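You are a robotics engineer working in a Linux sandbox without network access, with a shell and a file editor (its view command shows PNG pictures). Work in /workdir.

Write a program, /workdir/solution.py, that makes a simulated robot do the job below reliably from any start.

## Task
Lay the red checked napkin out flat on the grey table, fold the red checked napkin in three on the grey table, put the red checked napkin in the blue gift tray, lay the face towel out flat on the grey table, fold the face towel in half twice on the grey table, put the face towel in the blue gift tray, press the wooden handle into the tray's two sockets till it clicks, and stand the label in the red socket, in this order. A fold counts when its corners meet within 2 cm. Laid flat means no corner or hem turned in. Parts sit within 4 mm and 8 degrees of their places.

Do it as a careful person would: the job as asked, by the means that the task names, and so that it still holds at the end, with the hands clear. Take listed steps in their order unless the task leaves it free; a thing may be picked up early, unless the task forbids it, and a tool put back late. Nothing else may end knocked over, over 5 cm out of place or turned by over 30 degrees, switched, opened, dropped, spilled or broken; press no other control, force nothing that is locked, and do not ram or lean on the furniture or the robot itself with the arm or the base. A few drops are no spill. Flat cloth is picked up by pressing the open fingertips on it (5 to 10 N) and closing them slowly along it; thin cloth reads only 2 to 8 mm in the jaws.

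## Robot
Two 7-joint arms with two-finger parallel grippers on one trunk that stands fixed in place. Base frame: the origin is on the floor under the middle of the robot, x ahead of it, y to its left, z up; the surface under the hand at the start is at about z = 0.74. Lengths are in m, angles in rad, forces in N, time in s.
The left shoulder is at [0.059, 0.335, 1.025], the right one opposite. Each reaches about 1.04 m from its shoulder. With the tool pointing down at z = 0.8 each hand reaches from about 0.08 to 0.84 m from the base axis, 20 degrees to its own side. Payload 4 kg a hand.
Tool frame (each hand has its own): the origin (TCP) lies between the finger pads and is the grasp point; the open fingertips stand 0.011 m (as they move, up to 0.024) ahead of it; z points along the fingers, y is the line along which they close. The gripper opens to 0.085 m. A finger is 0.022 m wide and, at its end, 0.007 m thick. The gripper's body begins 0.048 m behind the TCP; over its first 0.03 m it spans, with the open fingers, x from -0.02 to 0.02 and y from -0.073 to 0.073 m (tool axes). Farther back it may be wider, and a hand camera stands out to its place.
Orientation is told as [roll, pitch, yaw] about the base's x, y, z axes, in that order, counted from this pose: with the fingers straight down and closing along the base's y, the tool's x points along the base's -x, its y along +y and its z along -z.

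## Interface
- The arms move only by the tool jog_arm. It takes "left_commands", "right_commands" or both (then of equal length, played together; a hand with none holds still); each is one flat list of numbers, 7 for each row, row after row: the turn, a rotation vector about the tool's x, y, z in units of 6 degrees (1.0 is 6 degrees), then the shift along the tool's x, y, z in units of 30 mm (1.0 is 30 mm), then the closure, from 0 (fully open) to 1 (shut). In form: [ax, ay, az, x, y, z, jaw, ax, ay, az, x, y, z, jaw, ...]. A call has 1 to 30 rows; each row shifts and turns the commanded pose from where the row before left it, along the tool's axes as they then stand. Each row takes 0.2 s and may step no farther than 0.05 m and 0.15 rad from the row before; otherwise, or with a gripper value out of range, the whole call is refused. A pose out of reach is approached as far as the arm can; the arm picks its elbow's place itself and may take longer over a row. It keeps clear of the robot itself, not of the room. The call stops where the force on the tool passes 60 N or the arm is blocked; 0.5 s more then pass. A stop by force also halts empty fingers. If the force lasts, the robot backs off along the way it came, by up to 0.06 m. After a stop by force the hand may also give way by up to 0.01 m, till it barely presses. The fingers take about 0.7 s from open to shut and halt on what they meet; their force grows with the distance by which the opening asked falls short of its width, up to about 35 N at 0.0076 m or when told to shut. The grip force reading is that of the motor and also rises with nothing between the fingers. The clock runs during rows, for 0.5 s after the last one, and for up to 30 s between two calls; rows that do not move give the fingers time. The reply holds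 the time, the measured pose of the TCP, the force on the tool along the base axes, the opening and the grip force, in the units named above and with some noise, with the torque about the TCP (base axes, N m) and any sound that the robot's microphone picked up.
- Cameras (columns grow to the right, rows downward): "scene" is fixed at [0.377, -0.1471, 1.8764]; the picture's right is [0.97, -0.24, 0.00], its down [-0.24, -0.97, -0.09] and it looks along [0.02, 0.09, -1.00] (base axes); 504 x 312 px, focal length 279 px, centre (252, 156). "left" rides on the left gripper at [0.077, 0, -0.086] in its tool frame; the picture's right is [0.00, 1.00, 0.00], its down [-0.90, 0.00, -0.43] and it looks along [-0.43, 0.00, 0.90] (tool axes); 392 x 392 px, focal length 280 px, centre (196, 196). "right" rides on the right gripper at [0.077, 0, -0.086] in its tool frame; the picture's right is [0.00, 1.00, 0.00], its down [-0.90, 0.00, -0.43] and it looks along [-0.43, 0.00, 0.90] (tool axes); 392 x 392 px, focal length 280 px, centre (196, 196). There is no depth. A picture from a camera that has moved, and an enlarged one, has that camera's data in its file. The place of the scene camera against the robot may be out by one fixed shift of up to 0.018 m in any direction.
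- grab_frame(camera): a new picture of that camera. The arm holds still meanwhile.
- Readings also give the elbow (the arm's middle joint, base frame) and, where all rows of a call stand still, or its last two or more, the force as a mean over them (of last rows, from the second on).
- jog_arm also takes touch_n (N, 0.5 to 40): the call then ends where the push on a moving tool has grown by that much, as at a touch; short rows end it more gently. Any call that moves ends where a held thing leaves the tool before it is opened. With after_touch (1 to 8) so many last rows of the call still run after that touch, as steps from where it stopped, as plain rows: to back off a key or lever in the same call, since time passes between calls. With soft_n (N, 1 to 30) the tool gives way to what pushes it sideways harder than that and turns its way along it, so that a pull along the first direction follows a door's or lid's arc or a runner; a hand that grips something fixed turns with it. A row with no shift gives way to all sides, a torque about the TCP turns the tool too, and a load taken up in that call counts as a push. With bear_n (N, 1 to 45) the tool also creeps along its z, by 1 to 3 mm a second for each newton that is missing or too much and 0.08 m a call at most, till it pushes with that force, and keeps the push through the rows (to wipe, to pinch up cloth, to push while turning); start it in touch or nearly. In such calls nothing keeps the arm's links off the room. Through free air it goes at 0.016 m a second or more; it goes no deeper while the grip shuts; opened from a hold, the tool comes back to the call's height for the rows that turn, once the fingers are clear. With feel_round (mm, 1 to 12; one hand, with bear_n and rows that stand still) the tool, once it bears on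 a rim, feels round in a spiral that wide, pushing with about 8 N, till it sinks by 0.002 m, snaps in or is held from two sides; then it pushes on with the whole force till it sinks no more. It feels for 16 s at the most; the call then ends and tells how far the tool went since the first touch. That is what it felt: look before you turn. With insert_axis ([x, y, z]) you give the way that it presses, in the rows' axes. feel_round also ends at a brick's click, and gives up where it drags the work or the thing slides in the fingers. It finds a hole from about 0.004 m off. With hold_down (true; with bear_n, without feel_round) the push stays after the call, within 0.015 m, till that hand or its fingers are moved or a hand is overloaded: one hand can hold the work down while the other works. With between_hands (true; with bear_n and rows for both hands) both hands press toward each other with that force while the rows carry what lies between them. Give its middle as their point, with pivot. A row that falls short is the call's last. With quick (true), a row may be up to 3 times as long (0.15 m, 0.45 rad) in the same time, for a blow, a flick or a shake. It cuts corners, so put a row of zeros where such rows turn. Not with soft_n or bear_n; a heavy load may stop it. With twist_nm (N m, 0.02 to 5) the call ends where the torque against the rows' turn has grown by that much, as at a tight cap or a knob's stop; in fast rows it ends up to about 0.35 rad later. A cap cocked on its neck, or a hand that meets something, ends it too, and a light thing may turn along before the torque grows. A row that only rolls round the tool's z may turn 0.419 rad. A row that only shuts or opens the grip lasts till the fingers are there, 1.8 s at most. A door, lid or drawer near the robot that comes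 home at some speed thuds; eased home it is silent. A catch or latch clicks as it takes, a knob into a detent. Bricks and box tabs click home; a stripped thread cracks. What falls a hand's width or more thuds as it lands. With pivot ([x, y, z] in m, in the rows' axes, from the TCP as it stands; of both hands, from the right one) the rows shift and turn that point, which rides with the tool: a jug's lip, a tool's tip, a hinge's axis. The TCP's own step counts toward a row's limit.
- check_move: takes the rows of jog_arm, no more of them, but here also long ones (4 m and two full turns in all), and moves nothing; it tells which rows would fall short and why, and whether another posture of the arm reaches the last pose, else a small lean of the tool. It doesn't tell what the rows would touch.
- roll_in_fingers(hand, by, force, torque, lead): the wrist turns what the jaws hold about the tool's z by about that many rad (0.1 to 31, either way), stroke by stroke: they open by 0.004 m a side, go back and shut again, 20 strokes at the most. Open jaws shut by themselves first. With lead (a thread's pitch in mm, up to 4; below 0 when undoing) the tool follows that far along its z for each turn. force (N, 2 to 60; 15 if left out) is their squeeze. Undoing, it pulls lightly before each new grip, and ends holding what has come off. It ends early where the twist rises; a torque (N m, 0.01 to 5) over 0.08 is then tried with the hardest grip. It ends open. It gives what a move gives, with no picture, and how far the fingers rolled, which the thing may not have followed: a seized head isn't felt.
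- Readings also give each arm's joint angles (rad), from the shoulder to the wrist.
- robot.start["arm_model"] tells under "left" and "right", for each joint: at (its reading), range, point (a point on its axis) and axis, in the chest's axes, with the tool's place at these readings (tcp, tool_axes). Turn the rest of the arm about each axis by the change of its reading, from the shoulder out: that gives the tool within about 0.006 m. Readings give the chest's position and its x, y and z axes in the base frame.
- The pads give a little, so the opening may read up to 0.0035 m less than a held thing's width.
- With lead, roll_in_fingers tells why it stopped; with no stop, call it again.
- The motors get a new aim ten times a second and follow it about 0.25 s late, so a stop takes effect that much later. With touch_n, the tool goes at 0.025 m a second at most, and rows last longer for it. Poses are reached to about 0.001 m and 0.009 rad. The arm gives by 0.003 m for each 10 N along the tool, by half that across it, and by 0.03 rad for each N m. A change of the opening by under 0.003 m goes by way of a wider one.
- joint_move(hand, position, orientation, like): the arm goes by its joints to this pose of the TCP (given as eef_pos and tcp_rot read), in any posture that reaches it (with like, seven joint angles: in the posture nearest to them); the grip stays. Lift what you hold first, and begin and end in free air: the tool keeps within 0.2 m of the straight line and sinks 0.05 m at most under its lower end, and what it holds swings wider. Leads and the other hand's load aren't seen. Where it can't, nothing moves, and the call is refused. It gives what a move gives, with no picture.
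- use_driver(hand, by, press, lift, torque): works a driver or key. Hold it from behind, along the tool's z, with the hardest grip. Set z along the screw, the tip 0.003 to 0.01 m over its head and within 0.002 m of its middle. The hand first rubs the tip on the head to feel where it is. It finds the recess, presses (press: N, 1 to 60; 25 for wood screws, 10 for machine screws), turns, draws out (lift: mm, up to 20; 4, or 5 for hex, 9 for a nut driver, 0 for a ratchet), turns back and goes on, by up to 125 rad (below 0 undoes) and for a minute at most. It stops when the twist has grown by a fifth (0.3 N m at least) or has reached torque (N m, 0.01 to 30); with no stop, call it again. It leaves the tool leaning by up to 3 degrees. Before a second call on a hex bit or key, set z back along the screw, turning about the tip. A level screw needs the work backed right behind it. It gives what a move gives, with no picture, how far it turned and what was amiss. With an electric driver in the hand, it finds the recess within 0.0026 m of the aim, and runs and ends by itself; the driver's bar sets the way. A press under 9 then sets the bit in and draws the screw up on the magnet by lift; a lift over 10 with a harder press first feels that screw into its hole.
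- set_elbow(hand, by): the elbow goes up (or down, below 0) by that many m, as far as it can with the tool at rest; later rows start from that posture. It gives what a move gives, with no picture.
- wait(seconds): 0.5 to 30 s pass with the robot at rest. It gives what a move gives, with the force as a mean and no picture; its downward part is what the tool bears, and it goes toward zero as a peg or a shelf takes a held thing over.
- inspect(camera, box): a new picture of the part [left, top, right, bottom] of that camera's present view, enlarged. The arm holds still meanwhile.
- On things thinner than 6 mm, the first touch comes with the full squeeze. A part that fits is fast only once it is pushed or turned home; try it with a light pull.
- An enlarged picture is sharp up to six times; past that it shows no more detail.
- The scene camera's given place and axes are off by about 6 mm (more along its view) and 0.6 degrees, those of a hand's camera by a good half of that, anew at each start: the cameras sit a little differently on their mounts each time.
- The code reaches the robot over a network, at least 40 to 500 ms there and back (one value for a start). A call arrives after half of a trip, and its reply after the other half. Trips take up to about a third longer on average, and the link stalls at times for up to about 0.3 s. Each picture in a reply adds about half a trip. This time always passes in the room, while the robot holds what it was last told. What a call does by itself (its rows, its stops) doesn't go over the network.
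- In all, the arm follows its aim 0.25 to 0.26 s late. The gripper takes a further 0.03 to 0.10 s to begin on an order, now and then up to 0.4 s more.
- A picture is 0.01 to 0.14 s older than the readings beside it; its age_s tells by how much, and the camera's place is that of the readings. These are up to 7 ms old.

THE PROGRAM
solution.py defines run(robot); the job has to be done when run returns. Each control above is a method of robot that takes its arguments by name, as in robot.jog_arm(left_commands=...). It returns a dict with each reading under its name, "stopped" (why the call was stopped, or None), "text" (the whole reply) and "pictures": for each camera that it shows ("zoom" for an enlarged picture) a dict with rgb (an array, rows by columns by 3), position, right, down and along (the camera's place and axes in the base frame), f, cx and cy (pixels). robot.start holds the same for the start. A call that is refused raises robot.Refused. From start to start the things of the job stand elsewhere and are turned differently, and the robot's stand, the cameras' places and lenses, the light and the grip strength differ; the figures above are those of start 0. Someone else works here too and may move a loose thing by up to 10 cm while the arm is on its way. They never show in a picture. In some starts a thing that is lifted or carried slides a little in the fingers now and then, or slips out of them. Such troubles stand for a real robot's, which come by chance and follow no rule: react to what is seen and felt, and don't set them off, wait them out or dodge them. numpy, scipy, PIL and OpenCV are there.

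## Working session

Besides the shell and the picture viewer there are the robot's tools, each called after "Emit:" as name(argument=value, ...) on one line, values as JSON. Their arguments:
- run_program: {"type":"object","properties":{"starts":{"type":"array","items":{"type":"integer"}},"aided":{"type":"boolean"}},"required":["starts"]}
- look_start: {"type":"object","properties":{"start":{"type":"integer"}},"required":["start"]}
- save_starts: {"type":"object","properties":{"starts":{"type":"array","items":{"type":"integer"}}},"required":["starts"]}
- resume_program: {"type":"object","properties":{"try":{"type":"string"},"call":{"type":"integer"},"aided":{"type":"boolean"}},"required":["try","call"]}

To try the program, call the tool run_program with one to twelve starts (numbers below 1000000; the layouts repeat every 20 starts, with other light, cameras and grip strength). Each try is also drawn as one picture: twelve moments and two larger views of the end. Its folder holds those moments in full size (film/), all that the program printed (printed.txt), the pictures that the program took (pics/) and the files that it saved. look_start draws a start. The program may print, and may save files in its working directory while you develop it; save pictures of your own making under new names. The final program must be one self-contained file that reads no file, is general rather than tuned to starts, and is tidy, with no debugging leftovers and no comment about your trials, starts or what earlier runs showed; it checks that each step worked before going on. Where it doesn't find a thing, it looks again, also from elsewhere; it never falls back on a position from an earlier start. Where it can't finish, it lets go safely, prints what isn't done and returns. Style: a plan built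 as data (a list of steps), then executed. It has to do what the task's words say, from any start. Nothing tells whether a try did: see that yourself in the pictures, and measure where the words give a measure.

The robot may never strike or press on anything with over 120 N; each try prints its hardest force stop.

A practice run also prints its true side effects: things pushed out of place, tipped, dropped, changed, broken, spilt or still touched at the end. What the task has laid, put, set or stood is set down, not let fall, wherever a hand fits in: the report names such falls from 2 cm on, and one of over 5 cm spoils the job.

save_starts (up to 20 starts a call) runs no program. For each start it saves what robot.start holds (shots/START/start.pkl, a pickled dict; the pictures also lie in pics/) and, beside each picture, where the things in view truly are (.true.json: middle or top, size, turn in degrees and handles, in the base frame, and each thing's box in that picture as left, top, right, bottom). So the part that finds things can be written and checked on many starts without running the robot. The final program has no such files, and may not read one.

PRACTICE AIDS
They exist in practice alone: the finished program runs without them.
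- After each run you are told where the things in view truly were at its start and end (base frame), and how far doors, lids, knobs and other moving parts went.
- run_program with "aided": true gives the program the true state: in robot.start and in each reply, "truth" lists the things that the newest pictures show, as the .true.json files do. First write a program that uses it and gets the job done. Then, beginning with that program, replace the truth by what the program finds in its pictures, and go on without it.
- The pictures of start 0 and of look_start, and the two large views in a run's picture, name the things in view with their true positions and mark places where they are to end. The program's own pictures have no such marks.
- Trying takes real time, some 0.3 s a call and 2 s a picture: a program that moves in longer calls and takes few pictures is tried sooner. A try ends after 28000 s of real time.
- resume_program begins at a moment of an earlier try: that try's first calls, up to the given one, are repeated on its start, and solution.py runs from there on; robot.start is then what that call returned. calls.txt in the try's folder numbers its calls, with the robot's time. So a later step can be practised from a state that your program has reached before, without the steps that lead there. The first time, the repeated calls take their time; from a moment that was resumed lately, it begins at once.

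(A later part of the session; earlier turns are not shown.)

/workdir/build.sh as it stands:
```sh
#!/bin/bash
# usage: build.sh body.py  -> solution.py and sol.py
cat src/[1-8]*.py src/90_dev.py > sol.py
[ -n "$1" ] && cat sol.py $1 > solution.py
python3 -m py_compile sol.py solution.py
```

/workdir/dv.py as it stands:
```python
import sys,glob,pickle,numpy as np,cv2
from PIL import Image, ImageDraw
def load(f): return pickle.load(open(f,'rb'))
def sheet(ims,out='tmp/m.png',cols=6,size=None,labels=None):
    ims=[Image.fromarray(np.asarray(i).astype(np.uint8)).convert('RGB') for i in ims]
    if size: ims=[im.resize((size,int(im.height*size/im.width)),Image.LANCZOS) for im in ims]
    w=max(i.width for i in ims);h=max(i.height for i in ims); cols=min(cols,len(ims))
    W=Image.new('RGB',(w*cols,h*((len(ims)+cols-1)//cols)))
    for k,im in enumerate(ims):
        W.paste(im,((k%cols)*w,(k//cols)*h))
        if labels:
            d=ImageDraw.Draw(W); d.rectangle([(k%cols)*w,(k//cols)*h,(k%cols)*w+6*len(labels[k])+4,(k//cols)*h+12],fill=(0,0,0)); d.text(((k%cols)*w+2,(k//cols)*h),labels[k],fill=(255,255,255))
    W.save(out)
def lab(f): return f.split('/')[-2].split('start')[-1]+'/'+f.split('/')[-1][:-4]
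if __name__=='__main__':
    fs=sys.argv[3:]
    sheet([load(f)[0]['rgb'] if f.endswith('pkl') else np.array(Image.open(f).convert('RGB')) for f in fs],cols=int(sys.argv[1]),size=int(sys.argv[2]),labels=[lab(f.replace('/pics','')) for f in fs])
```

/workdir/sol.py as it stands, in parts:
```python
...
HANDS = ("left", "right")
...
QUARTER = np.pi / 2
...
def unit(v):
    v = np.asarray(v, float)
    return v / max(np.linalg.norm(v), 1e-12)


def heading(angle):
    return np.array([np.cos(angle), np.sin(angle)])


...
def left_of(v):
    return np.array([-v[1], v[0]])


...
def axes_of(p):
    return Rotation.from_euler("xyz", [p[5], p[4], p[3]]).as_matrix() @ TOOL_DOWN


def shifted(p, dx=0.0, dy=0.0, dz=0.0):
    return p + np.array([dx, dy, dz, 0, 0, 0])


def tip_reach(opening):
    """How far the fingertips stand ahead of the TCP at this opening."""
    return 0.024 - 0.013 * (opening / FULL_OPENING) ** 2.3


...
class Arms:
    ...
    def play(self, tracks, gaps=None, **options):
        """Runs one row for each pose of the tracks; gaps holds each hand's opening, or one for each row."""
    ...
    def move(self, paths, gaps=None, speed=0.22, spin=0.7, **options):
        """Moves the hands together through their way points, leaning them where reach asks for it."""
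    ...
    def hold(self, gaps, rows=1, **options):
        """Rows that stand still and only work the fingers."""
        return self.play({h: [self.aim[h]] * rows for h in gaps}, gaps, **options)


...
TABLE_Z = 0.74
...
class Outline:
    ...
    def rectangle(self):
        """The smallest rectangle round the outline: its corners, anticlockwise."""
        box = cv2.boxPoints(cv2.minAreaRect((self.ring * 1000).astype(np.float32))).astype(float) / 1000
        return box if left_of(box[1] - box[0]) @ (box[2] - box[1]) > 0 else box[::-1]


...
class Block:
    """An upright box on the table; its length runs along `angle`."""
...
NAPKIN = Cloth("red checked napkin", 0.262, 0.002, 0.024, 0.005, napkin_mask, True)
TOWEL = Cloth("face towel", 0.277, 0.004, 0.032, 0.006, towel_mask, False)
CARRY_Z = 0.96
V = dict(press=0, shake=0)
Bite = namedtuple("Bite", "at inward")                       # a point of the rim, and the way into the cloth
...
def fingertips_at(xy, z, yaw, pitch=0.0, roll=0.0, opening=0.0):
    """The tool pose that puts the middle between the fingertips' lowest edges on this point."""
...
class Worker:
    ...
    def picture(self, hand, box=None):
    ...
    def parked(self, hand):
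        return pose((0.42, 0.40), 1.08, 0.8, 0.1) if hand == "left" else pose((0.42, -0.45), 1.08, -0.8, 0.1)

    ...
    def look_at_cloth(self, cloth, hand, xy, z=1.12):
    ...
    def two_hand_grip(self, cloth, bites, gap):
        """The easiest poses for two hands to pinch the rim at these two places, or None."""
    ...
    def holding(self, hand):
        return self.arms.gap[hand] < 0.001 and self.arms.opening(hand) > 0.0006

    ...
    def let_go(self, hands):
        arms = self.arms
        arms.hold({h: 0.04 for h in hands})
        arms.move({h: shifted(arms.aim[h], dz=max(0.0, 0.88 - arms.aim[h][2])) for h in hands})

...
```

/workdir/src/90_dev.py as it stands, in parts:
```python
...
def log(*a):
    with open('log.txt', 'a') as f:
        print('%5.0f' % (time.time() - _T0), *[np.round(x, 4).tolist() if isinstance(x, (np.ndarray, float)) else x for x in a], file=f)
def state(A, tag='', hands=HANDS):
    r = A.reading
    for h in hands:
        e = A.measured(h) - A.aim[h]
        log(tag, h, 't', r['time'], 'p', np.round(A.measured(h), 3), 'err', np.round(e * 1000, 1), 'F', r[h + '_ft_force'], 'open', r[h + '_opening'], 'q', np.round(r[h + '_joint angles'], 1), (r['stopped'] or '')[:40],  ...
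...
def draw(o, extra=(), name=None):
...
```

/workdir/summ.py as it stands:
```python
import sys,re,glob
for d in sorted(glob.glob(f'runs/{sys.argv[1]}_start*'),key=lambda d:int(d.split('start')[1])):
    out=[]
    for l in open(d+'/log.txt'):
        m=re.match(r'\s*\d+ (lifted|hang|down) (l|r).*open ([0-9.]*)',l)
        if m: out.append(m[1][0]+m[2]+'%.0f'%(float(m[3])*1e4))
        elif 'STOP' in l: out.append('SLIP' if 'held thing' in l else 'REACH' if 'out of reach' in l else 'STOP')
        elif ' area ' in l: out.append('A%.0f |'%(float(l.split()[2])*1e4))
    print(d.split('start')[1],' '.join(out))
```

```bash
cd /workdir && python3 summ.py 014 && python3 - <<'E'
import glob,numpy as np
from PIL import Image
from dv import sheet
ims=[];labs=[]
for k in range(12):
    fs=sorted(glob.glob(f'runs/014_start{k}/o_*.png'))
    for f in (fs+fs[-1:]*8)[:8]:
        im=Image.open(f); W=Image.new('RGB',(440,440)); W.paste(im,(0,0)); ims.append(np.array(W)); labs.append(f'{k} '+f[-7:-4])
sheet(ims[:48],'tmp/m.png',8,240,labs[:48]); sheet(ims[48:],'tmp/m2.png',8,240,labs[48:])
E
```

```text
0 ll30 lr0 A374 | ll0 A405 | ll42 lr38 hl42 hr37 dl42 dr37 A344 | ll37 lr19 SLIP hl38 hr0 hl38 A281 | ll30 lr69 hl30 hr69 dl30 dr69 A551 | ll24 lr28 hl24 hr18 dl24 dr17 A754 | ll29 lr24 hl29 hr24 dl29 dr24 A749 |
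1 ll57 lr22 SLIP hl53 hr1 hl53 A326 | ll32 lr38 hl32 hr38 dl28 dr32 A428 | ll39 lr37 hl39 hr34 dl39 dr34 A751 | ll42 lr0 A766 | ll41 lr46 hl41 hr46 dl41 dr46 A766 | ll26 lr35 hl26 hr35 dl26 dr35 A758 | ll39 lr20 hl39 hr20 dl39 dr20 A758 |
2 ll44 lr2 A368 | ll59 lr45 hl43 hr45 dl43 dr45 A407 | ll38 lr40 hl38 hr35 dl38 dr35 A635 | ll42 lr45 hl42 hr45 dl42 dr45 A759 | ll42 lr41 hl42 hr41 dl42 dr41 A758 | ll44 lr39 hl44 hr39 dl44 dr39 A753 | ll43 lr38 hl43 hr38 dl43 dr38 A758 |
3 ll18 hl18 A249 | ll19 lr15 hl19 hr17 dl19 dr17 A301 | SLIP ll17 lr0 A319 | ll17 lr13 hl17 hr13 dl17 dr13 A652 | ll0 lr17 A669 | ll17 lr16 hl17 hr16 dl17 dr16 A619 | SLIP ll0 lr1 A630 |
4 ll23 hl23 A253 | ll14 hl14 A344 | ll0 lr15 A333 | SLIP ll0 lr18 A325 | ll20 lr21 hl20 hr21 dl20 dr21 A401 | ll23 lr14 hl23 hr14 dl23 dr14 A638 | ll18 lr1 A646 |
5 ll21 hl21 A253 | ll2 A260 | ll21 hl21 A323 | lr22 hr22 A226 | ll16 hl16 A157 | ll14 hl14 A278 | ll16 lr14 hl16 hr14 dl16 dr14 A492 |
6 ll0 A138 | ll21 hl21 A169 | ll20 hl20 A246 | ll0 A252 | ll20 lr22 hl20 hr22 dl20 dr22 A321 | lr2 A334 | lr21 hr21 A428 |
7 ll18 hl18 A264 | lr17 hr17 A354 | lr14 hr14 A318 | lr19 hr19 A421 | ll1 lr1 A414 | ll18 lr22 hl18 hr22 dl18 dr22 A510 | ll22 lr17 hl19 hr17 dl19 dr17 A655 |
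8 ll25 hl25 A190 | ll1 A197 | ll1 A202 | ll19 hl19 A224 | lr16 hr20 A246 | ll82 lr20 hl1 hr20 hr20 A175 | ll5 A181 |
9 ll16 lr15 hl16 hr15 dl16 dr15 A201 | ll0 A195 | ll0 A192 | ll17 lr6 A179 | ll12 lr20 hl12 hr399 hl7 SLIP A193 | ll26 hl26 A205 | ll1 A214 |
10 ll19 hl19 A275 | lr17 hr17 A285 | ll18 hl18 A338 | ll18 lr17 hl18 hr17 dl18 dr17 A377 | ll22 lr12 hl22 hr12 dl22 dr12 A436 | ll18 lr17 hl18 hr17 dl18 dr17 A645 | ll16 lr0 A657 |
11 ll25 hl25 A194 | ll0 A209 | ll17 hl17 A321 | ll20 lr18 hl20 hr18 dl20 dr18 A632 | ll18 lr21 hl18 hr21 dl18 dr21 A687 | ll14 lr16 hl14 hr16 dl14 dr16 A663 | ll0 lr13 A664 |
```

View /workdir/tmp/m.png

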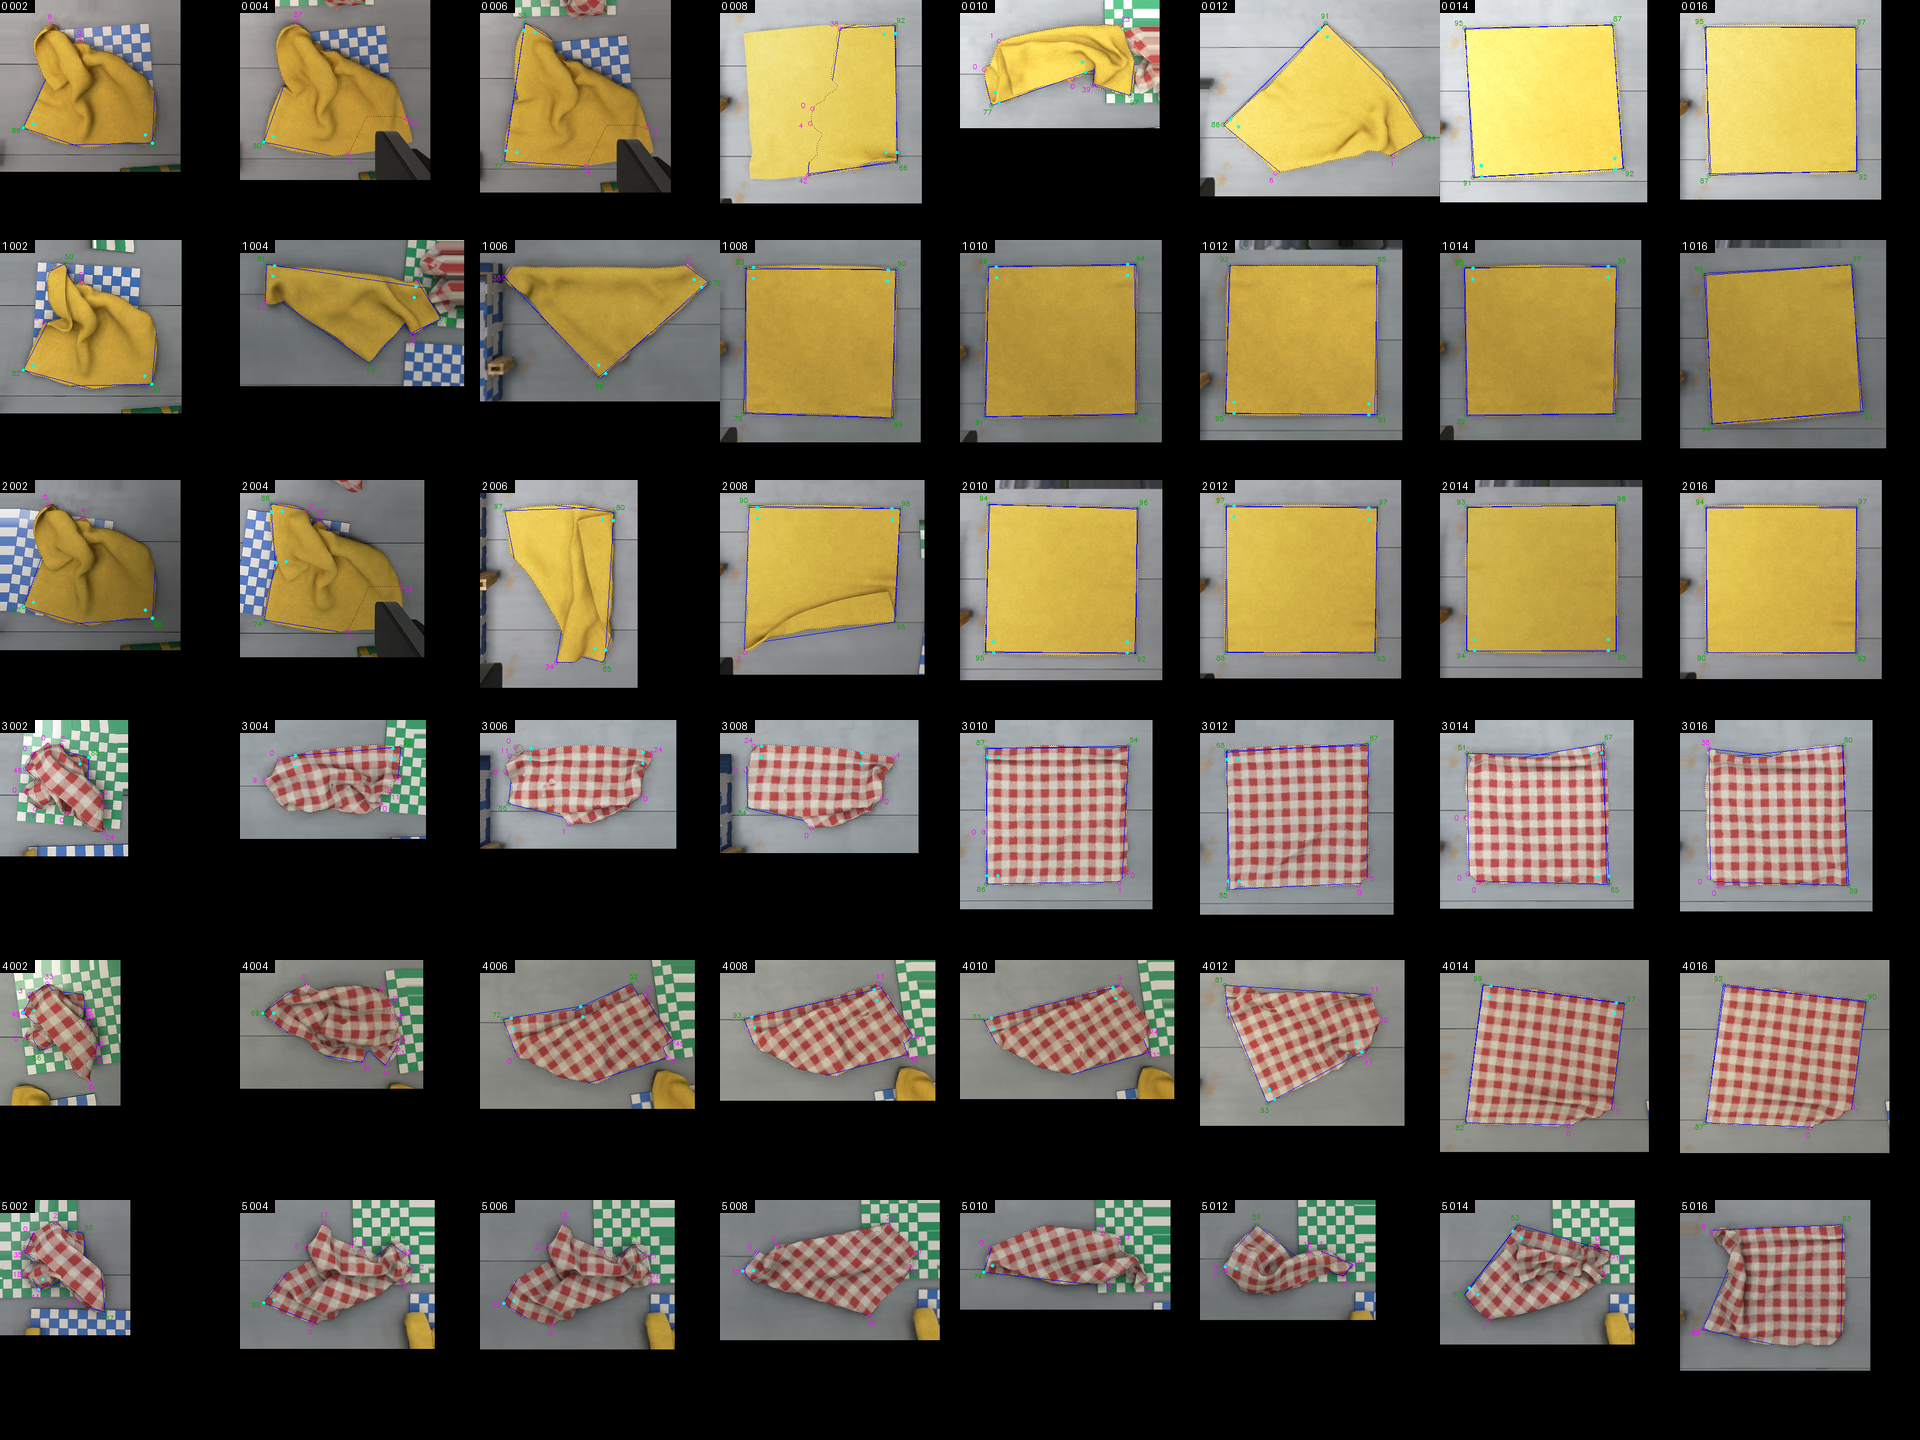

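View /workdir/tmp/m2.png

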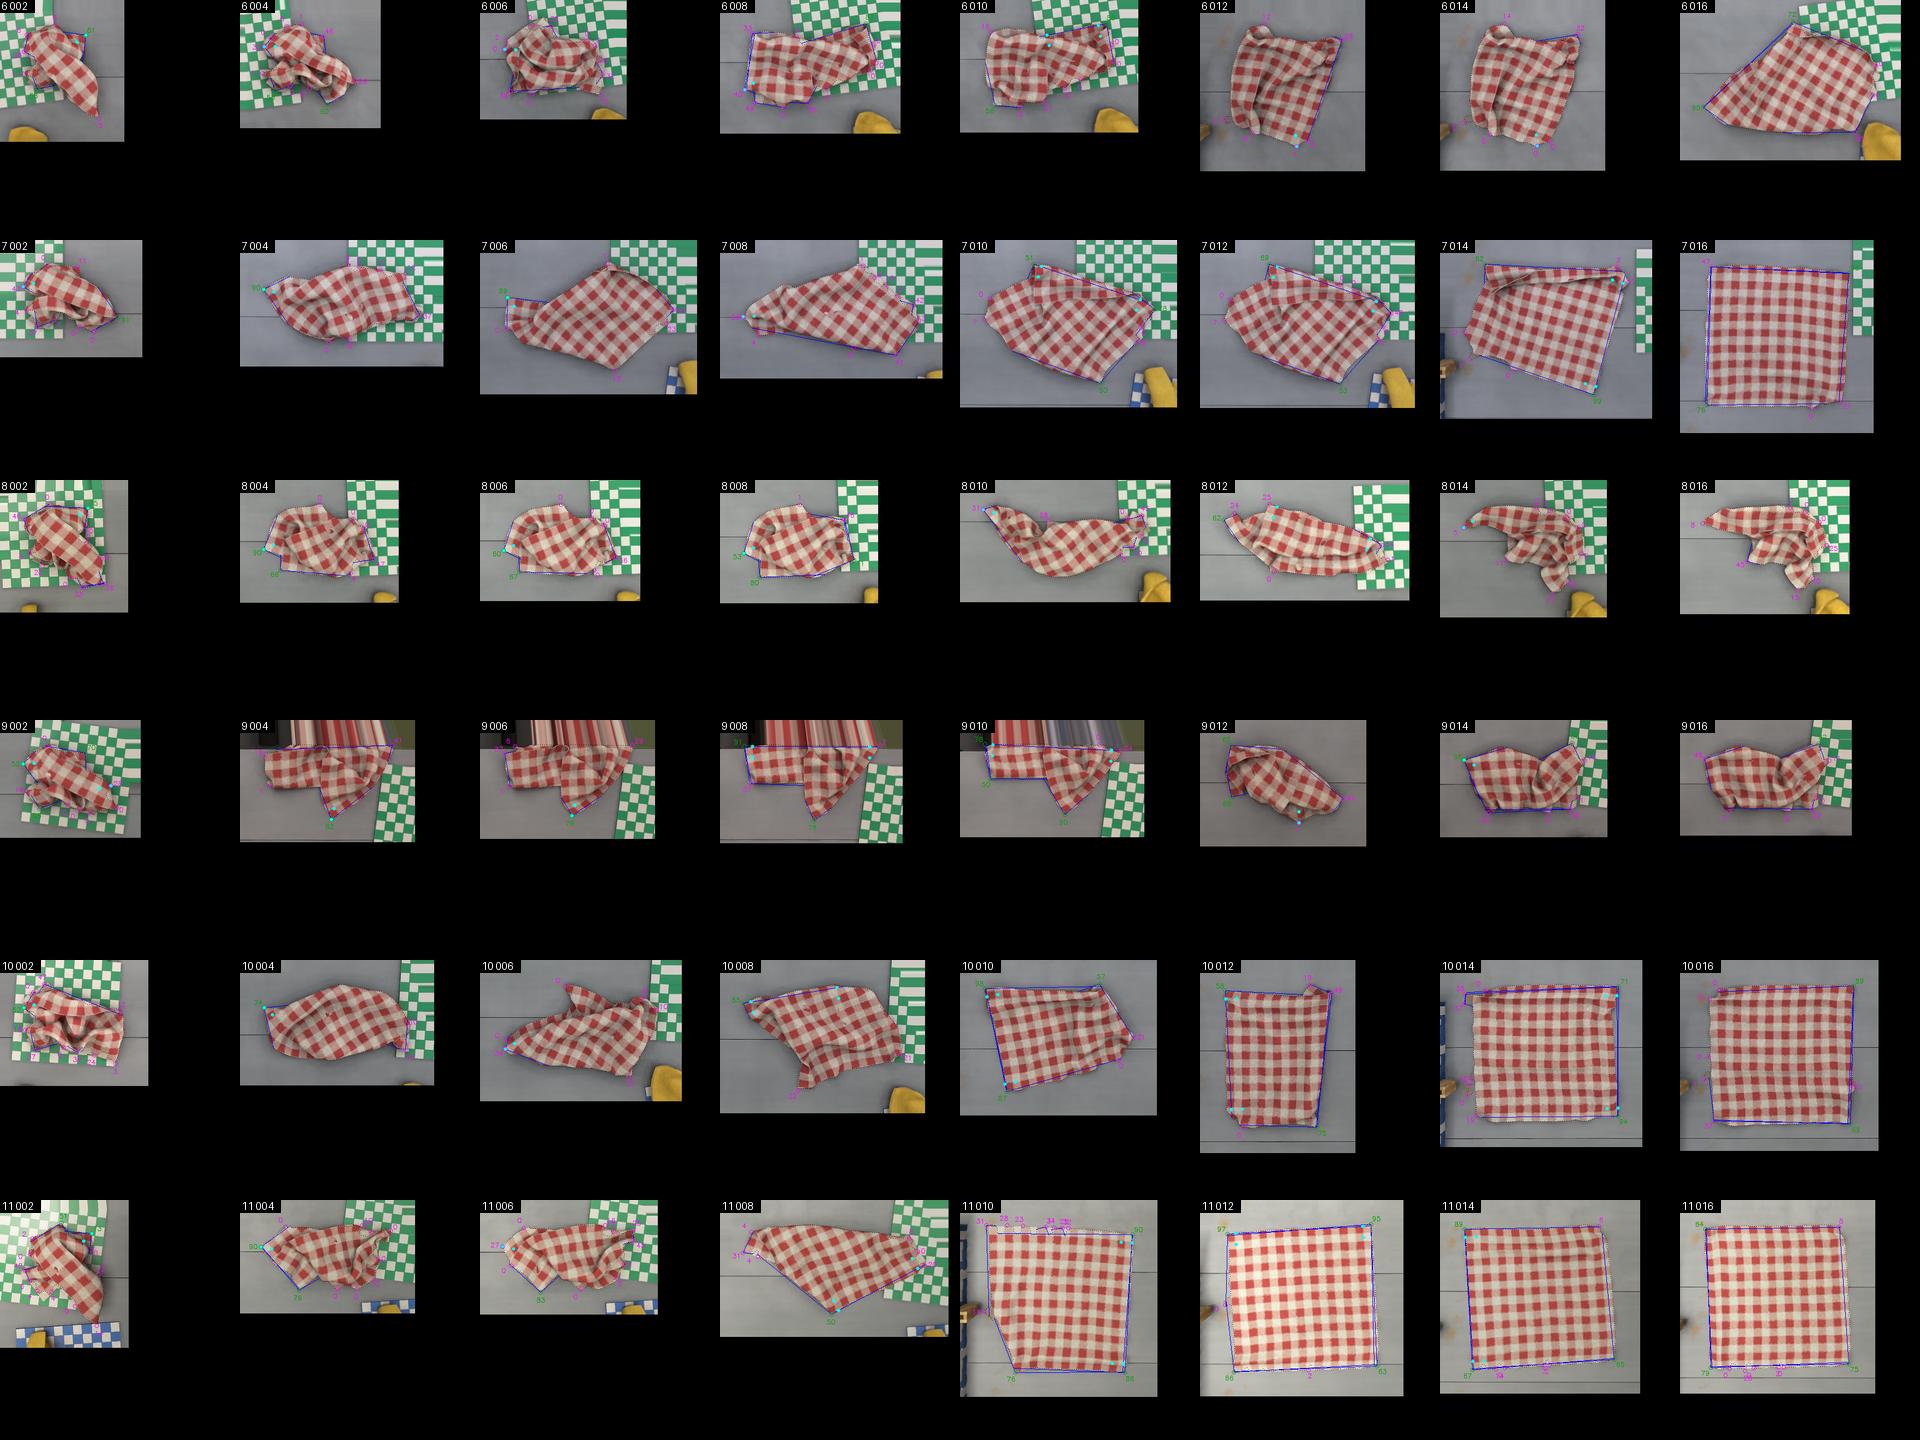

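```bash
cd /workdir && for k in 3 10 11 7 4; do echo == $k; grep -E "choice|stretched|area" runs/014_start$k/log.txt | cut -c7-130 | tail -11; done; python3 dv.py 4 480 runs/014_start3/v0{10,14}.pkl runs/014_start10/v0{14,16}.pkl runs/014_start11/v0{12,14}.pkl runs/014_start7/v016.pkl runs/014_start4/v014.pkl
```

```text
== 3
choice 0.1332 [[0.329, -0.038], [0.321, -0.244]] True (-0.04, -1)
area 0.0319 box [0.2729, 0.1503] True
choice 0.2376 [[0.311, -0.264], [0.323, -0.081]] True (-0.06, -1)
stretched 0.1833 0.1922 [0.0, -0.4, 0.6] [0.3, -0.6, 0.3] stopped in row 3 (right hand): the force on the tool changed
area 0.0652 box [0.2647, 0.256] True
choice 0.8941 [[0.557, -0.23], [0.34, -0.229]] True (1.56, -1)
area 0.0669 box [0.263, 0.2631] True
choice 0.8442 [[0.562, -0.238], [0.339, -0.24]] False (1.58, -1)
area 0.0619 box [0.2565, 0.2647] True
choice 0.7691 [[0.558, 0.009], [0.332, -0.004]] False (-1.51, -1)
area 0.063 box [0.2585, 0.2595] True
== 10
choice 0.2558 [[0.369, -0.121], [0.343, 0.036]] True (0.16, -1)
stretched 0.1595 0.1861 [0.5, -2.4, -0.1] [0.5, 3.3, 0.9] stopped in row 4 (right hand): the force on the tool changed
area 0.0377 box [0.1958, 0.2495] True
choice 0.6219 [[0.502, -0.184], [0.342, -0.217]] True (1.77, -1)
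stretched 0.1632 0.1639 [-0.2, -2.5, -0.4] [-1.0, 2.2, -0.4] stopped in row 3 (right hand): the force on the tool changed
area 0.0436 box [0.263, 0.194] True
choice 0.3227 [[0.343, -0.22], [0.546, -0.21]] True (1.62, -1)
stretched 0.203 0.2072 [-0.4, -2.6, 0.2] [0.2, 2.6, 0.2] stopped in row 2 (right hand): the force on the tool changed
area 0.0645 box [0.2515, 0.2812] True
choice 0.7635 [[0.549, -0.003], [0.343, -0.005]] True (-1.56, -1)
area 0.0657 box [0.2586, 0.2765] True
== 11
choice 0.1269 [[0.427, -0.063]] False (0, -1)
area 0.0321 box [0.3308, 0.1565] True
choice 0.17 [[0.5, 0.001], [0.423, 0.146]] True (0.49, 1)
stretched 0.1637 0.1595 [0.7, -3.4, -0.7] [1.0, 3.3, -0.8] stopped in row 2 (left hand): the force on the tool changed 
area 0.0632 box [0.2731, 0.2654] True
choice 0.9465 [[0.383, -0.017], [0.605, -0.033]] False (1.5, 1)
area 0.0687 box [0.2627, 0.2789] True
choice 1.1611 [[0.364, -0.254], [0.351, -0.021]] False (0.06, -1)
area 0.0663 box [0.2602, 0.2666] True
choice 0.8769 [[0.338, -0.251], [0.565, -0.237]] False (1.63, -1)
area 0.0664 box [0.2629, 0.2632] True
== 7
area 0.0318 box [0.3168, 0.1553] True
choice 0.1383 [[0.435, -0.179]] False (0, -1)
area 0.0421 box [0.2913, 0.1815] True
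choice 0.1813 [[0.349, -0.031], [0.41, 0.15]] True (-0.32, -1)
area 0.0414 box [0.2861, 0.1803] True
choice 0.4145 [[0.349, -0.036], [0.412, 0.146]] True (-0.33, -1)
stretched 0.193 0.2211 [0.4, -1.1, 0.0] [0.4, 1.5, 0.8] stopped in row 5 (left hand): the force on the tool changed 
area 0.051 box [0.263, 0.2383] True
choice 0.617 [[0.544, -0.041], [0.355, 0.009]] True (1.31, 1)
stretched 0.1964 0.2058 [0.0, -1.5, -0.6] [-0.7, 1.8, -0.6] stopped in row 3 (left hand): the force on the tool changed 
area 0.0655 box [0.2607, 0.2622] True
== 4
area 0.0333 box [0.1462, 0.2908] True
choice 0.7189 [[0.432, -0.131], [0.382, 0.093]] False (0.22, -1)
area 0.0325 box [0.1408, 0.2895] True
choice 0.5769 [[0.434, -0.136], [0.378, 0.087]] False (0.25, -1)
area 0.0401 box [0.2282, 0.2543] True
choice 0.5381 [[0.525, -0.177], [0.368, -0.241]] True None
choice 0.4968 [[0.532, -0.158], [0.445, 0.002]] True (0.5, 1)
stretched 0.1812 0.2011 [0.3, -2.8, -0.9] [0.2, 2.2, 0.4] stopped in row 4 (left hand): the force on the tool changed 
area 0.0638 box [0.2682, 0.258] True
choice 1.1076 [[0.358, -0.192], [0.389, 0.038]] False (-0.13, -1)
area 0.0646 box [0.2671, 0.2595] True
```

View /workdir/tmp/m.png

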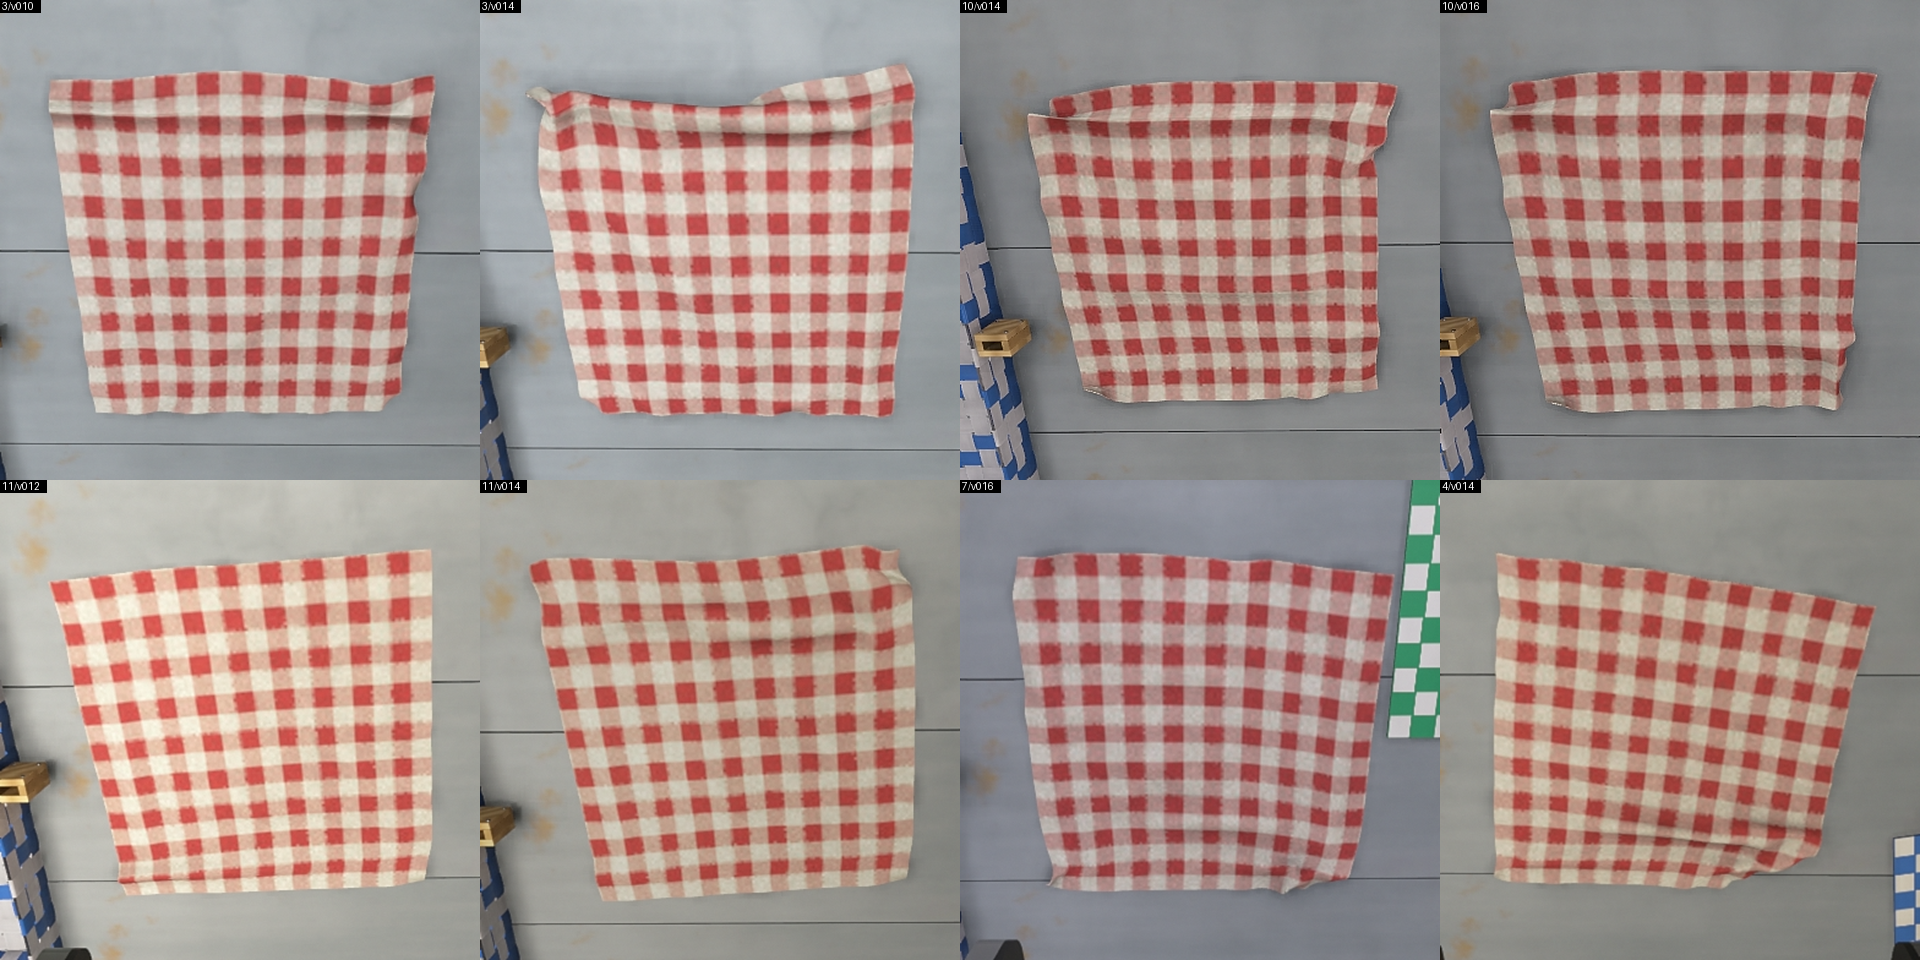

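```bash
cd /workdir && for d in runs/0*_start*; do if [ -f $d/log.txt ]; then echo "$d $(tail -1 $d/log.txt | cut -c1-6) $(tail -1 $d/calls.txt | cut -c1-40)"; fi; done | awk 'NR%3==0' | tail -28; grep -n -E "inspect" runs/014_start11/calls.txt | cut -c1-80;  grep -n -E "inspect" runs/014_start1/calls.txt | cut -c1-80; head -3 runs/014_start11/log.txt | cut -c1-100
```

```text
runs/008_start13    27  16 16.9 s grab_frame
runs/008_start18    25  16 17.1 s grab_frame
runs/008_start47    30  16 22.1 s grab_frame
runs/008_start6    27  16 18.4 s grab_frame
runs/009_start1    66  11 23.5 s jog_arm
runs/009_start2   385  54 107.2 s inspect
runs/009_start6   449  54 117.0 s inspect
runs/010_start0    43  29 37.5 s check_move
runs/011_start3    76  50 60.4 s jog_arm
runs/012_start10   262  69 129.9 s inspect
runs/012_start3   259  69 127.6 s inspect
runs/012_start6   292  70 135.9 s inspect
runs/012_start9   222  66 119.8 s inspect
runs/013_start10  1162  105 228.0 s inspect
runs/013_start3  1246  109 235.4 s inspect
runs/013_start6  1202  113 252.8 s inspect
runs/013_start9  1184  107 239.2 s inspect
runs/014_start10  1335  101 243.4 s inspect
runs/014_start3  1196  98 226.5 s inspect
runs/014_start6  1109  89 193.6 s inspect
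runs/014_start9  1214  94 206.1 s inspect
7:7 12.7 s inspect
20:20 46.7 s inspect
30:30 68.1 s inspect
43:43 101.2 s inspect
61:61 146.4 s inspect
76:76 182.5 s inspect
90:90 216.0 s inspect
100:100 241.0 s inspect
7:7 11.9 s inspect
23:23 53.6 s inspect
36:36 85.1 s inspect
53:53 122.5 s inspect
63:63 144.6 s inspect
76:76 171.4 s inspect
90:90 203.8 s inspect
103:103 235.1 s inspect
    0 cached 11
   12 pushed right t 7.2 p [0.724, -0.109, 0.759, 0.005, -0.497, -0.003] err [0.4, 0.6, -0.5, 5.0, 3
   24 choice 0.0457 [[0.356, 0.267]] False (0, 1)
```

```bash
cd /workdir && cat >> src/90_dev.py <<'E'
def variant():
    import fcntl, json
    with open('/workdir/queue.txt', 'r+') as f:
        fcntl.flock(f, fcntl.LOCK_EX); ls = f.read().strip().split('\n'); f.seek(0); f.truncate(); f.write('\n'.join(ls[1:] or ls))
    v = eval('dict(%s)' % ls[0]); log('variant', v); V.update(v); return v
def resumed(robot, k):
    log('keys', list(robot.start))
    s0 = pickle.load(open('/workdir/shots/%d/start.pkl' % (k % 20), 'rb'))
    for key in s0:
        if key not in robot.start: robot.start[key] = s0[key]
    W = Worker(robot); e = pickle.load(open('/workdir/calib.pkl', 'rb'))[k][1]; W.mount = dict(left=e[0], right=e[1])
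    W.blocks = {'t': Block((0.492, -0.415), 0, 0.37, 0.246, 0.797), 'h': Block((0.76, -0.11), QUARTER, 0.313, 0.05, 0.89)}
    return W
E
cp body.py body_unfold.py
cat > body.py <<'E'
def edge_of(o, outward):
    box=o.rectangle(); k=int(np.argmax([(box[i]+box[(i+1)%4])@outward for i in range(4)]))
    a,b=box[k],box[(k+1)%4]; inward=left_of(unit(b-a))
    snap_=lambda p: min([c.at for c in o.corners if c.squareness>0.4 and np.linalg.norm(c.at-p)<0.012]+[p+1e-9],key=lambda q: np.allclose(q,p))
    return snap_(a),snap_(b),inward,np.linalg.norm(box[(k+2)%4]-b)
def touch_down(W,grip,force):
    A,spots=W.arms,grip.poses; gaps={h:grip.gap for h in spots}
    paths={h:[shifted(p,dz=max(CARRY_Z-p[2],0.1)),shifted(p,dz=0.012)] for h,p in spots.items()}
    for hand in HANDS: paths.setdefault(hand,[W.parked(hand)]*2)
    A.move(paths,gaps)
    A.move({h:shifted(p,dz=-0.002) for h,p in spots.items()},speed=0.02,touch_n=4)
    A.hold(gaps,3,bear_n=force); state(A,'touch',list(spots))
def slide(W,cloth,o,outward,dist):
    A=W.arms; a,b,inw,_=edge_of(o,outward); way=unit(b-a)
    grip=W.two_hand_grip(cloth,[Bite(a+way*0.025,inw),Bite(b-way*0.025,inw)],0.012)
    touch_down(W,grip,4)
    A.move({h:shifted(A.aim[h],*(-inw*dist+0.003*unit(A.aim[h][:2]-grip.middle))) for h in HANDS},speed=0.05,bear_n=4); state(A,'slid')
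    A.move({h:shifted(A.aim[h],dz=0.1) for h in HANDS})
def pinch_in(W,grip,inw,force=7):
    A=W.arms; touch_down(W,grip,force)
    A.play({h:[shifted(A.aim[h],*(inw*grip.gap/2*t*V.get('follow',1))) for t in (0.25,0.5,0.75,1,1)] for h in grip.poses},{h:np.r_[np.linspace(grip.gap,0,5)[1:],0] for h in grip.poses},bear_n=force)
    state(A,'shut',list(grip.poses))
    A.move({h:shifted(A.aim[h],*(inw*0.004),0.015) for h in grip.poses},speed=0.05); state(A,'lifted',list(grip.poses))
    return all(W.holding(h) for h in grip.poses)
def fold(W,cloth,o,outward,reach,mode,layers=1):
    A=W.arms; a,b,inw,depth=edge_of(o,outward); way=unit(b-a); gap=cloth.gap
    grip=W.two_hand_grip(cloth,[Bite(a+way*0.014,inw),Bite(b-way*0.014,inw)],gap)
    log('fold',a,b,depth,reach,grip.turn,grip.way,mode)
    if not pinch_in(W,grip,inw): W.let_go(HANDS); return False
    g=cloth.margin+gap; L=reach/2-g; base=TABLE_Z+cloth.thickness*(2*layers)
    tilt=mode.get('tilt',0); end=mode.get('z',0.004)
    paths={}
    for h,p in grip.poses.items():
        tip=p[:3]+axes_of(p)[:,2]*tip_reach(gap); crease=tip[:2]+inw*(gap/2+L)
        sgn=np.sign(heading(p[3]+QUARTER)@inw)
        paths[h]=[fingertips_at(crease-inw*L*np.cos(t)*1.0,base+max(end if t>1.6 else 0.015,0.7*L*np.sin(t)),p[3],p[4],-sgn*tilt*t/np.pi) for t in np.linspace(0,np.pi,9)[1:]]
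        paths[h]=[shifted(q,*(-inw*mode.get('short',0.004)*i/7)) for i,q in enumerate(paths[h])]
    A.move(paths,speed=0.08); state(A,'down')
    W.picture('right')
    A.hold({h:mode.get('open',0.05) for h in HANDS})
    if mode.get('sweep'): A.move({h:shifted(A.aim[h],*(inw*mode['sweep']),mode.get('sz',0)) for h in HANDS},speed=0.05)
    A.move({h:shifted(A.aim[h],dz=0.1) for h in HANDS})
    return True
def look(W,cloth):
    o=W.look_at_cloth(cloth,'right',(0.48,-0.12),1.08); box=o.rectangle(); log('area',o.area,'box',box,np.linalg.norm(box-np.roll(box,1,0),axis=1)[:2]); draw(o,[],'o'); return o
@guarded
def run(robot):
    v=variant(); W=resumed(robot,v['k']); cloth=NAPKIN if v['k']==11 else TOWEL
    cloth.gap=v.get('gap',cloth.gap); cloth.margin=v.get('margin',cloth.margin)
    o=look(W,cloth); X=np.array([1.,0]); Y=np.array([0,1.])
    if v.get('slide'): slide(W,cloth,o,X*np.sign(v['slide']),abs(v['slide'])); o=look(W,cloth)
    for outward,reach,mode,layers in ([(X,cloth.side*2/3,v['m1'],1),(-X,cloth.side*2/3,v['m2'],1.5)] if cloth is NAPKIN else [(X,cloth.side,v['m1'],1),(Y,cloth.side,v['m2'],2)]):
        for _ in range(2):
            ok=fold(W,cloth,o,outward,reach,mode,layers); o=look(W,cloth)
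            if ok: break
E
./build.sh body.py; cat > queue.txt <<'E'
k=11,slide=-0.04,gap=0.026,m1=dict(),m2=dict(open=0.02,sweep=0.045)
k=1,gap=0.03,m1=dict(),m2=dict()
E
cp queue.txt q0.txt; python3 mock.py 11 runs/014_start11/v012.pkl; tail -3 /tmp/mock/log.txt | cut -c1-200;  python3 mock.py 1 runs/014_start1/v010.pkl; tail -3 /tmp/mock/log.txt | cut -c1-200; cp q0.txt queue.txt
```

```text
    2 down left t 0.0 p [0.488, -0.011, 0.774, 1.619, 0.0, 0.0] err [-0.0, -0.1, -0.3, 0.0, 0.0, 0.0] F [-0.1, -0.7, -1.0] open 0.002 q [-0.1, 0.4, -0.6, 1.4, 0.2, 1.4, 2.7]  
    2 down right t 0.0 p [0.502, -0.247, 0.774, -1.523, 0.15, 0.0] err [-0.1, -0.1, -0.2, -0.0, 0.0, 0.0] F [-0.7, -0.7, -0.7] open 0.002 q [-0.6, 0.6, -1.3, 1.5, 0.6, 1.5, 2.4]  
    2 area 0.0667 box [[0.3474, -0.0019], [0.3606, -0.2759], [0.6196, -0.2634], [0.6064, 0.0106]] [0.2593, 0.2743]
    1 down left t 0.0 p [0.613, -0.219, 0.784, 0.0, -0.163, -0.163] err [-0.0, -0.1, -0.1, 0.0, -0.0, -0.0] F [-0.3, -0.4, -0.5] open 0.002 q [-0.0, 0.4, -0.7, 1.5, 0.2, 1.4, 2.4]  
    1 down right t 0.0 p [0.36, -0.221, 0.784, -3.142, 0.0, 0.0] err [-0.0, -0.0, 0.1, 0.0, 0.0, 0.0] F [-0.3, -0.1, 0.2] open 0.002 q [-0.3, 0.3, -1.0, 1.6, 0.3, 1.4, 2.5]  
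    1 area 0.0792 box [[0.347, 0.019], [0.347, -0.2659], [0.632, -0.2659], [0.632, 0.019]] [0.285, 0.285]
```

Emit:
resume_program(try="014_start11", call=61, aided=false)

```text
start 11: the program ran to its end; ended at 152 s after 11 calls; force stops 0; side effects: none; picture: runs/015_start11/film.png
truly, at the start (base frame, m): red checked napkin middle [0.412, 0.22, 0.769]; grey table top [0.605, -0.1, 0.74], turned -90.0 degrees; blue gift tray top [0.5, -0.415, 0.743], turned -90.0 degrees; face towel middle [0.636, 0.224, 0.762]; label middle [0.628, 0.027, 0.79], turned -95.0 degrees; tray handle middle [0.611, -0.131, 0.819], turned -95.0 degrees; woven table mat middle [0.393, 0.189, 0.741], turned -97.0 degrees; gift tray middle [0.492, -0.415, 0.769], turned -90.0 degrees; woven table mat middle [0.618, 0.228, 0.741], turned -86.0 degrees; trimmings holder middle [0.616, -0.107, 0.752], turned -95.0 degrees
truly, at the end (base frame, m): red checked napkin middle [0.515, -0.17, 0.744]; grey table top [0.605, -0.1, 0.74], turned -90.0 degrees; blue gift tray top [0.5, -0.415, 0.743], turned -90.0 degrees; face towel middle [0.636, 0.224, 0.762]; label middle [0.762, 0.023, 0.79], turned -90.0 degrees; tray handle middle [0.758, -0.135, 0.818], turned -90.0 degrees; woven table mat middle [0.401, 0.192, 0.741], turned -97.0 degrees; woven table mat middle [0.618, 0.228, 0.741], turned -86.0 degrees; gift tray middle [0.492, -0.415, 0.769], turned -90.0 degrees
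CRASH AttributeError: 'NoneType' object has no attribute 'turn'
```

Emit:
resume_program(try="014_start1", call=63, aided=false)

```text
start 1: the program ran to its end; ended at 110 s after 2 calls; force stops 0; side effects: gift towel is still touched; picture: runs/016_start1/film.png
truly, at the start (base frame, m): red checked napkin middle [0.41, 0.22, 0.767]; grey table top [0.605, -0.1, 0.74], turned -90.0 degrees; blue gift tray top [0.5, -0.415, 0.743], turned -90.0 degrees; face towel middle [0.636, 0.224, 0.761]; label middle [0.631, 0.026, 0.79], turned -80.0 degrees; tray handle middle [0.655, -0.131, 0.819], turned -80.0 degrees; woven table mat middle [0.403, 0.22, 0.741], turned -96.0 degrees; woven table mat middle [0.625, 0.217, 0.741], turned -93.0 degrees; gift tray middle [0.492, -0.415, 0.769], turned -90.0 degrees; trimmings holder middle [0.654, -0.107, 0.752], turned -80.0 degrees
truly, at the end (base frame, m): red checked napkin middle [0.41, 0.22, 0.767]; grey table top [0.605, -0.1, 0.74], turned -90.0 degrees; blue gift tray top [0.5, -0.415, 0.743], turned -90.0 degrees; face towel middle [0.024, 0.008, 0.759]; label middle [0.76, 0.027, 0.79], turned -90.0 degrees; tray handle middle [0.757, -0.131, 0.818], turned -90.0 degrees; woven table mat middle [0.403, 0.22, 0.741], turned -96.0 degrees; woven table mat middle [0.625, 0.216, 0.741], turned -94.0 degrees; gift tray middle [0.492, -0.415, 0.769], turned -90.0 degrees
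CRASH ValueError: max() iterable argument is empty
```

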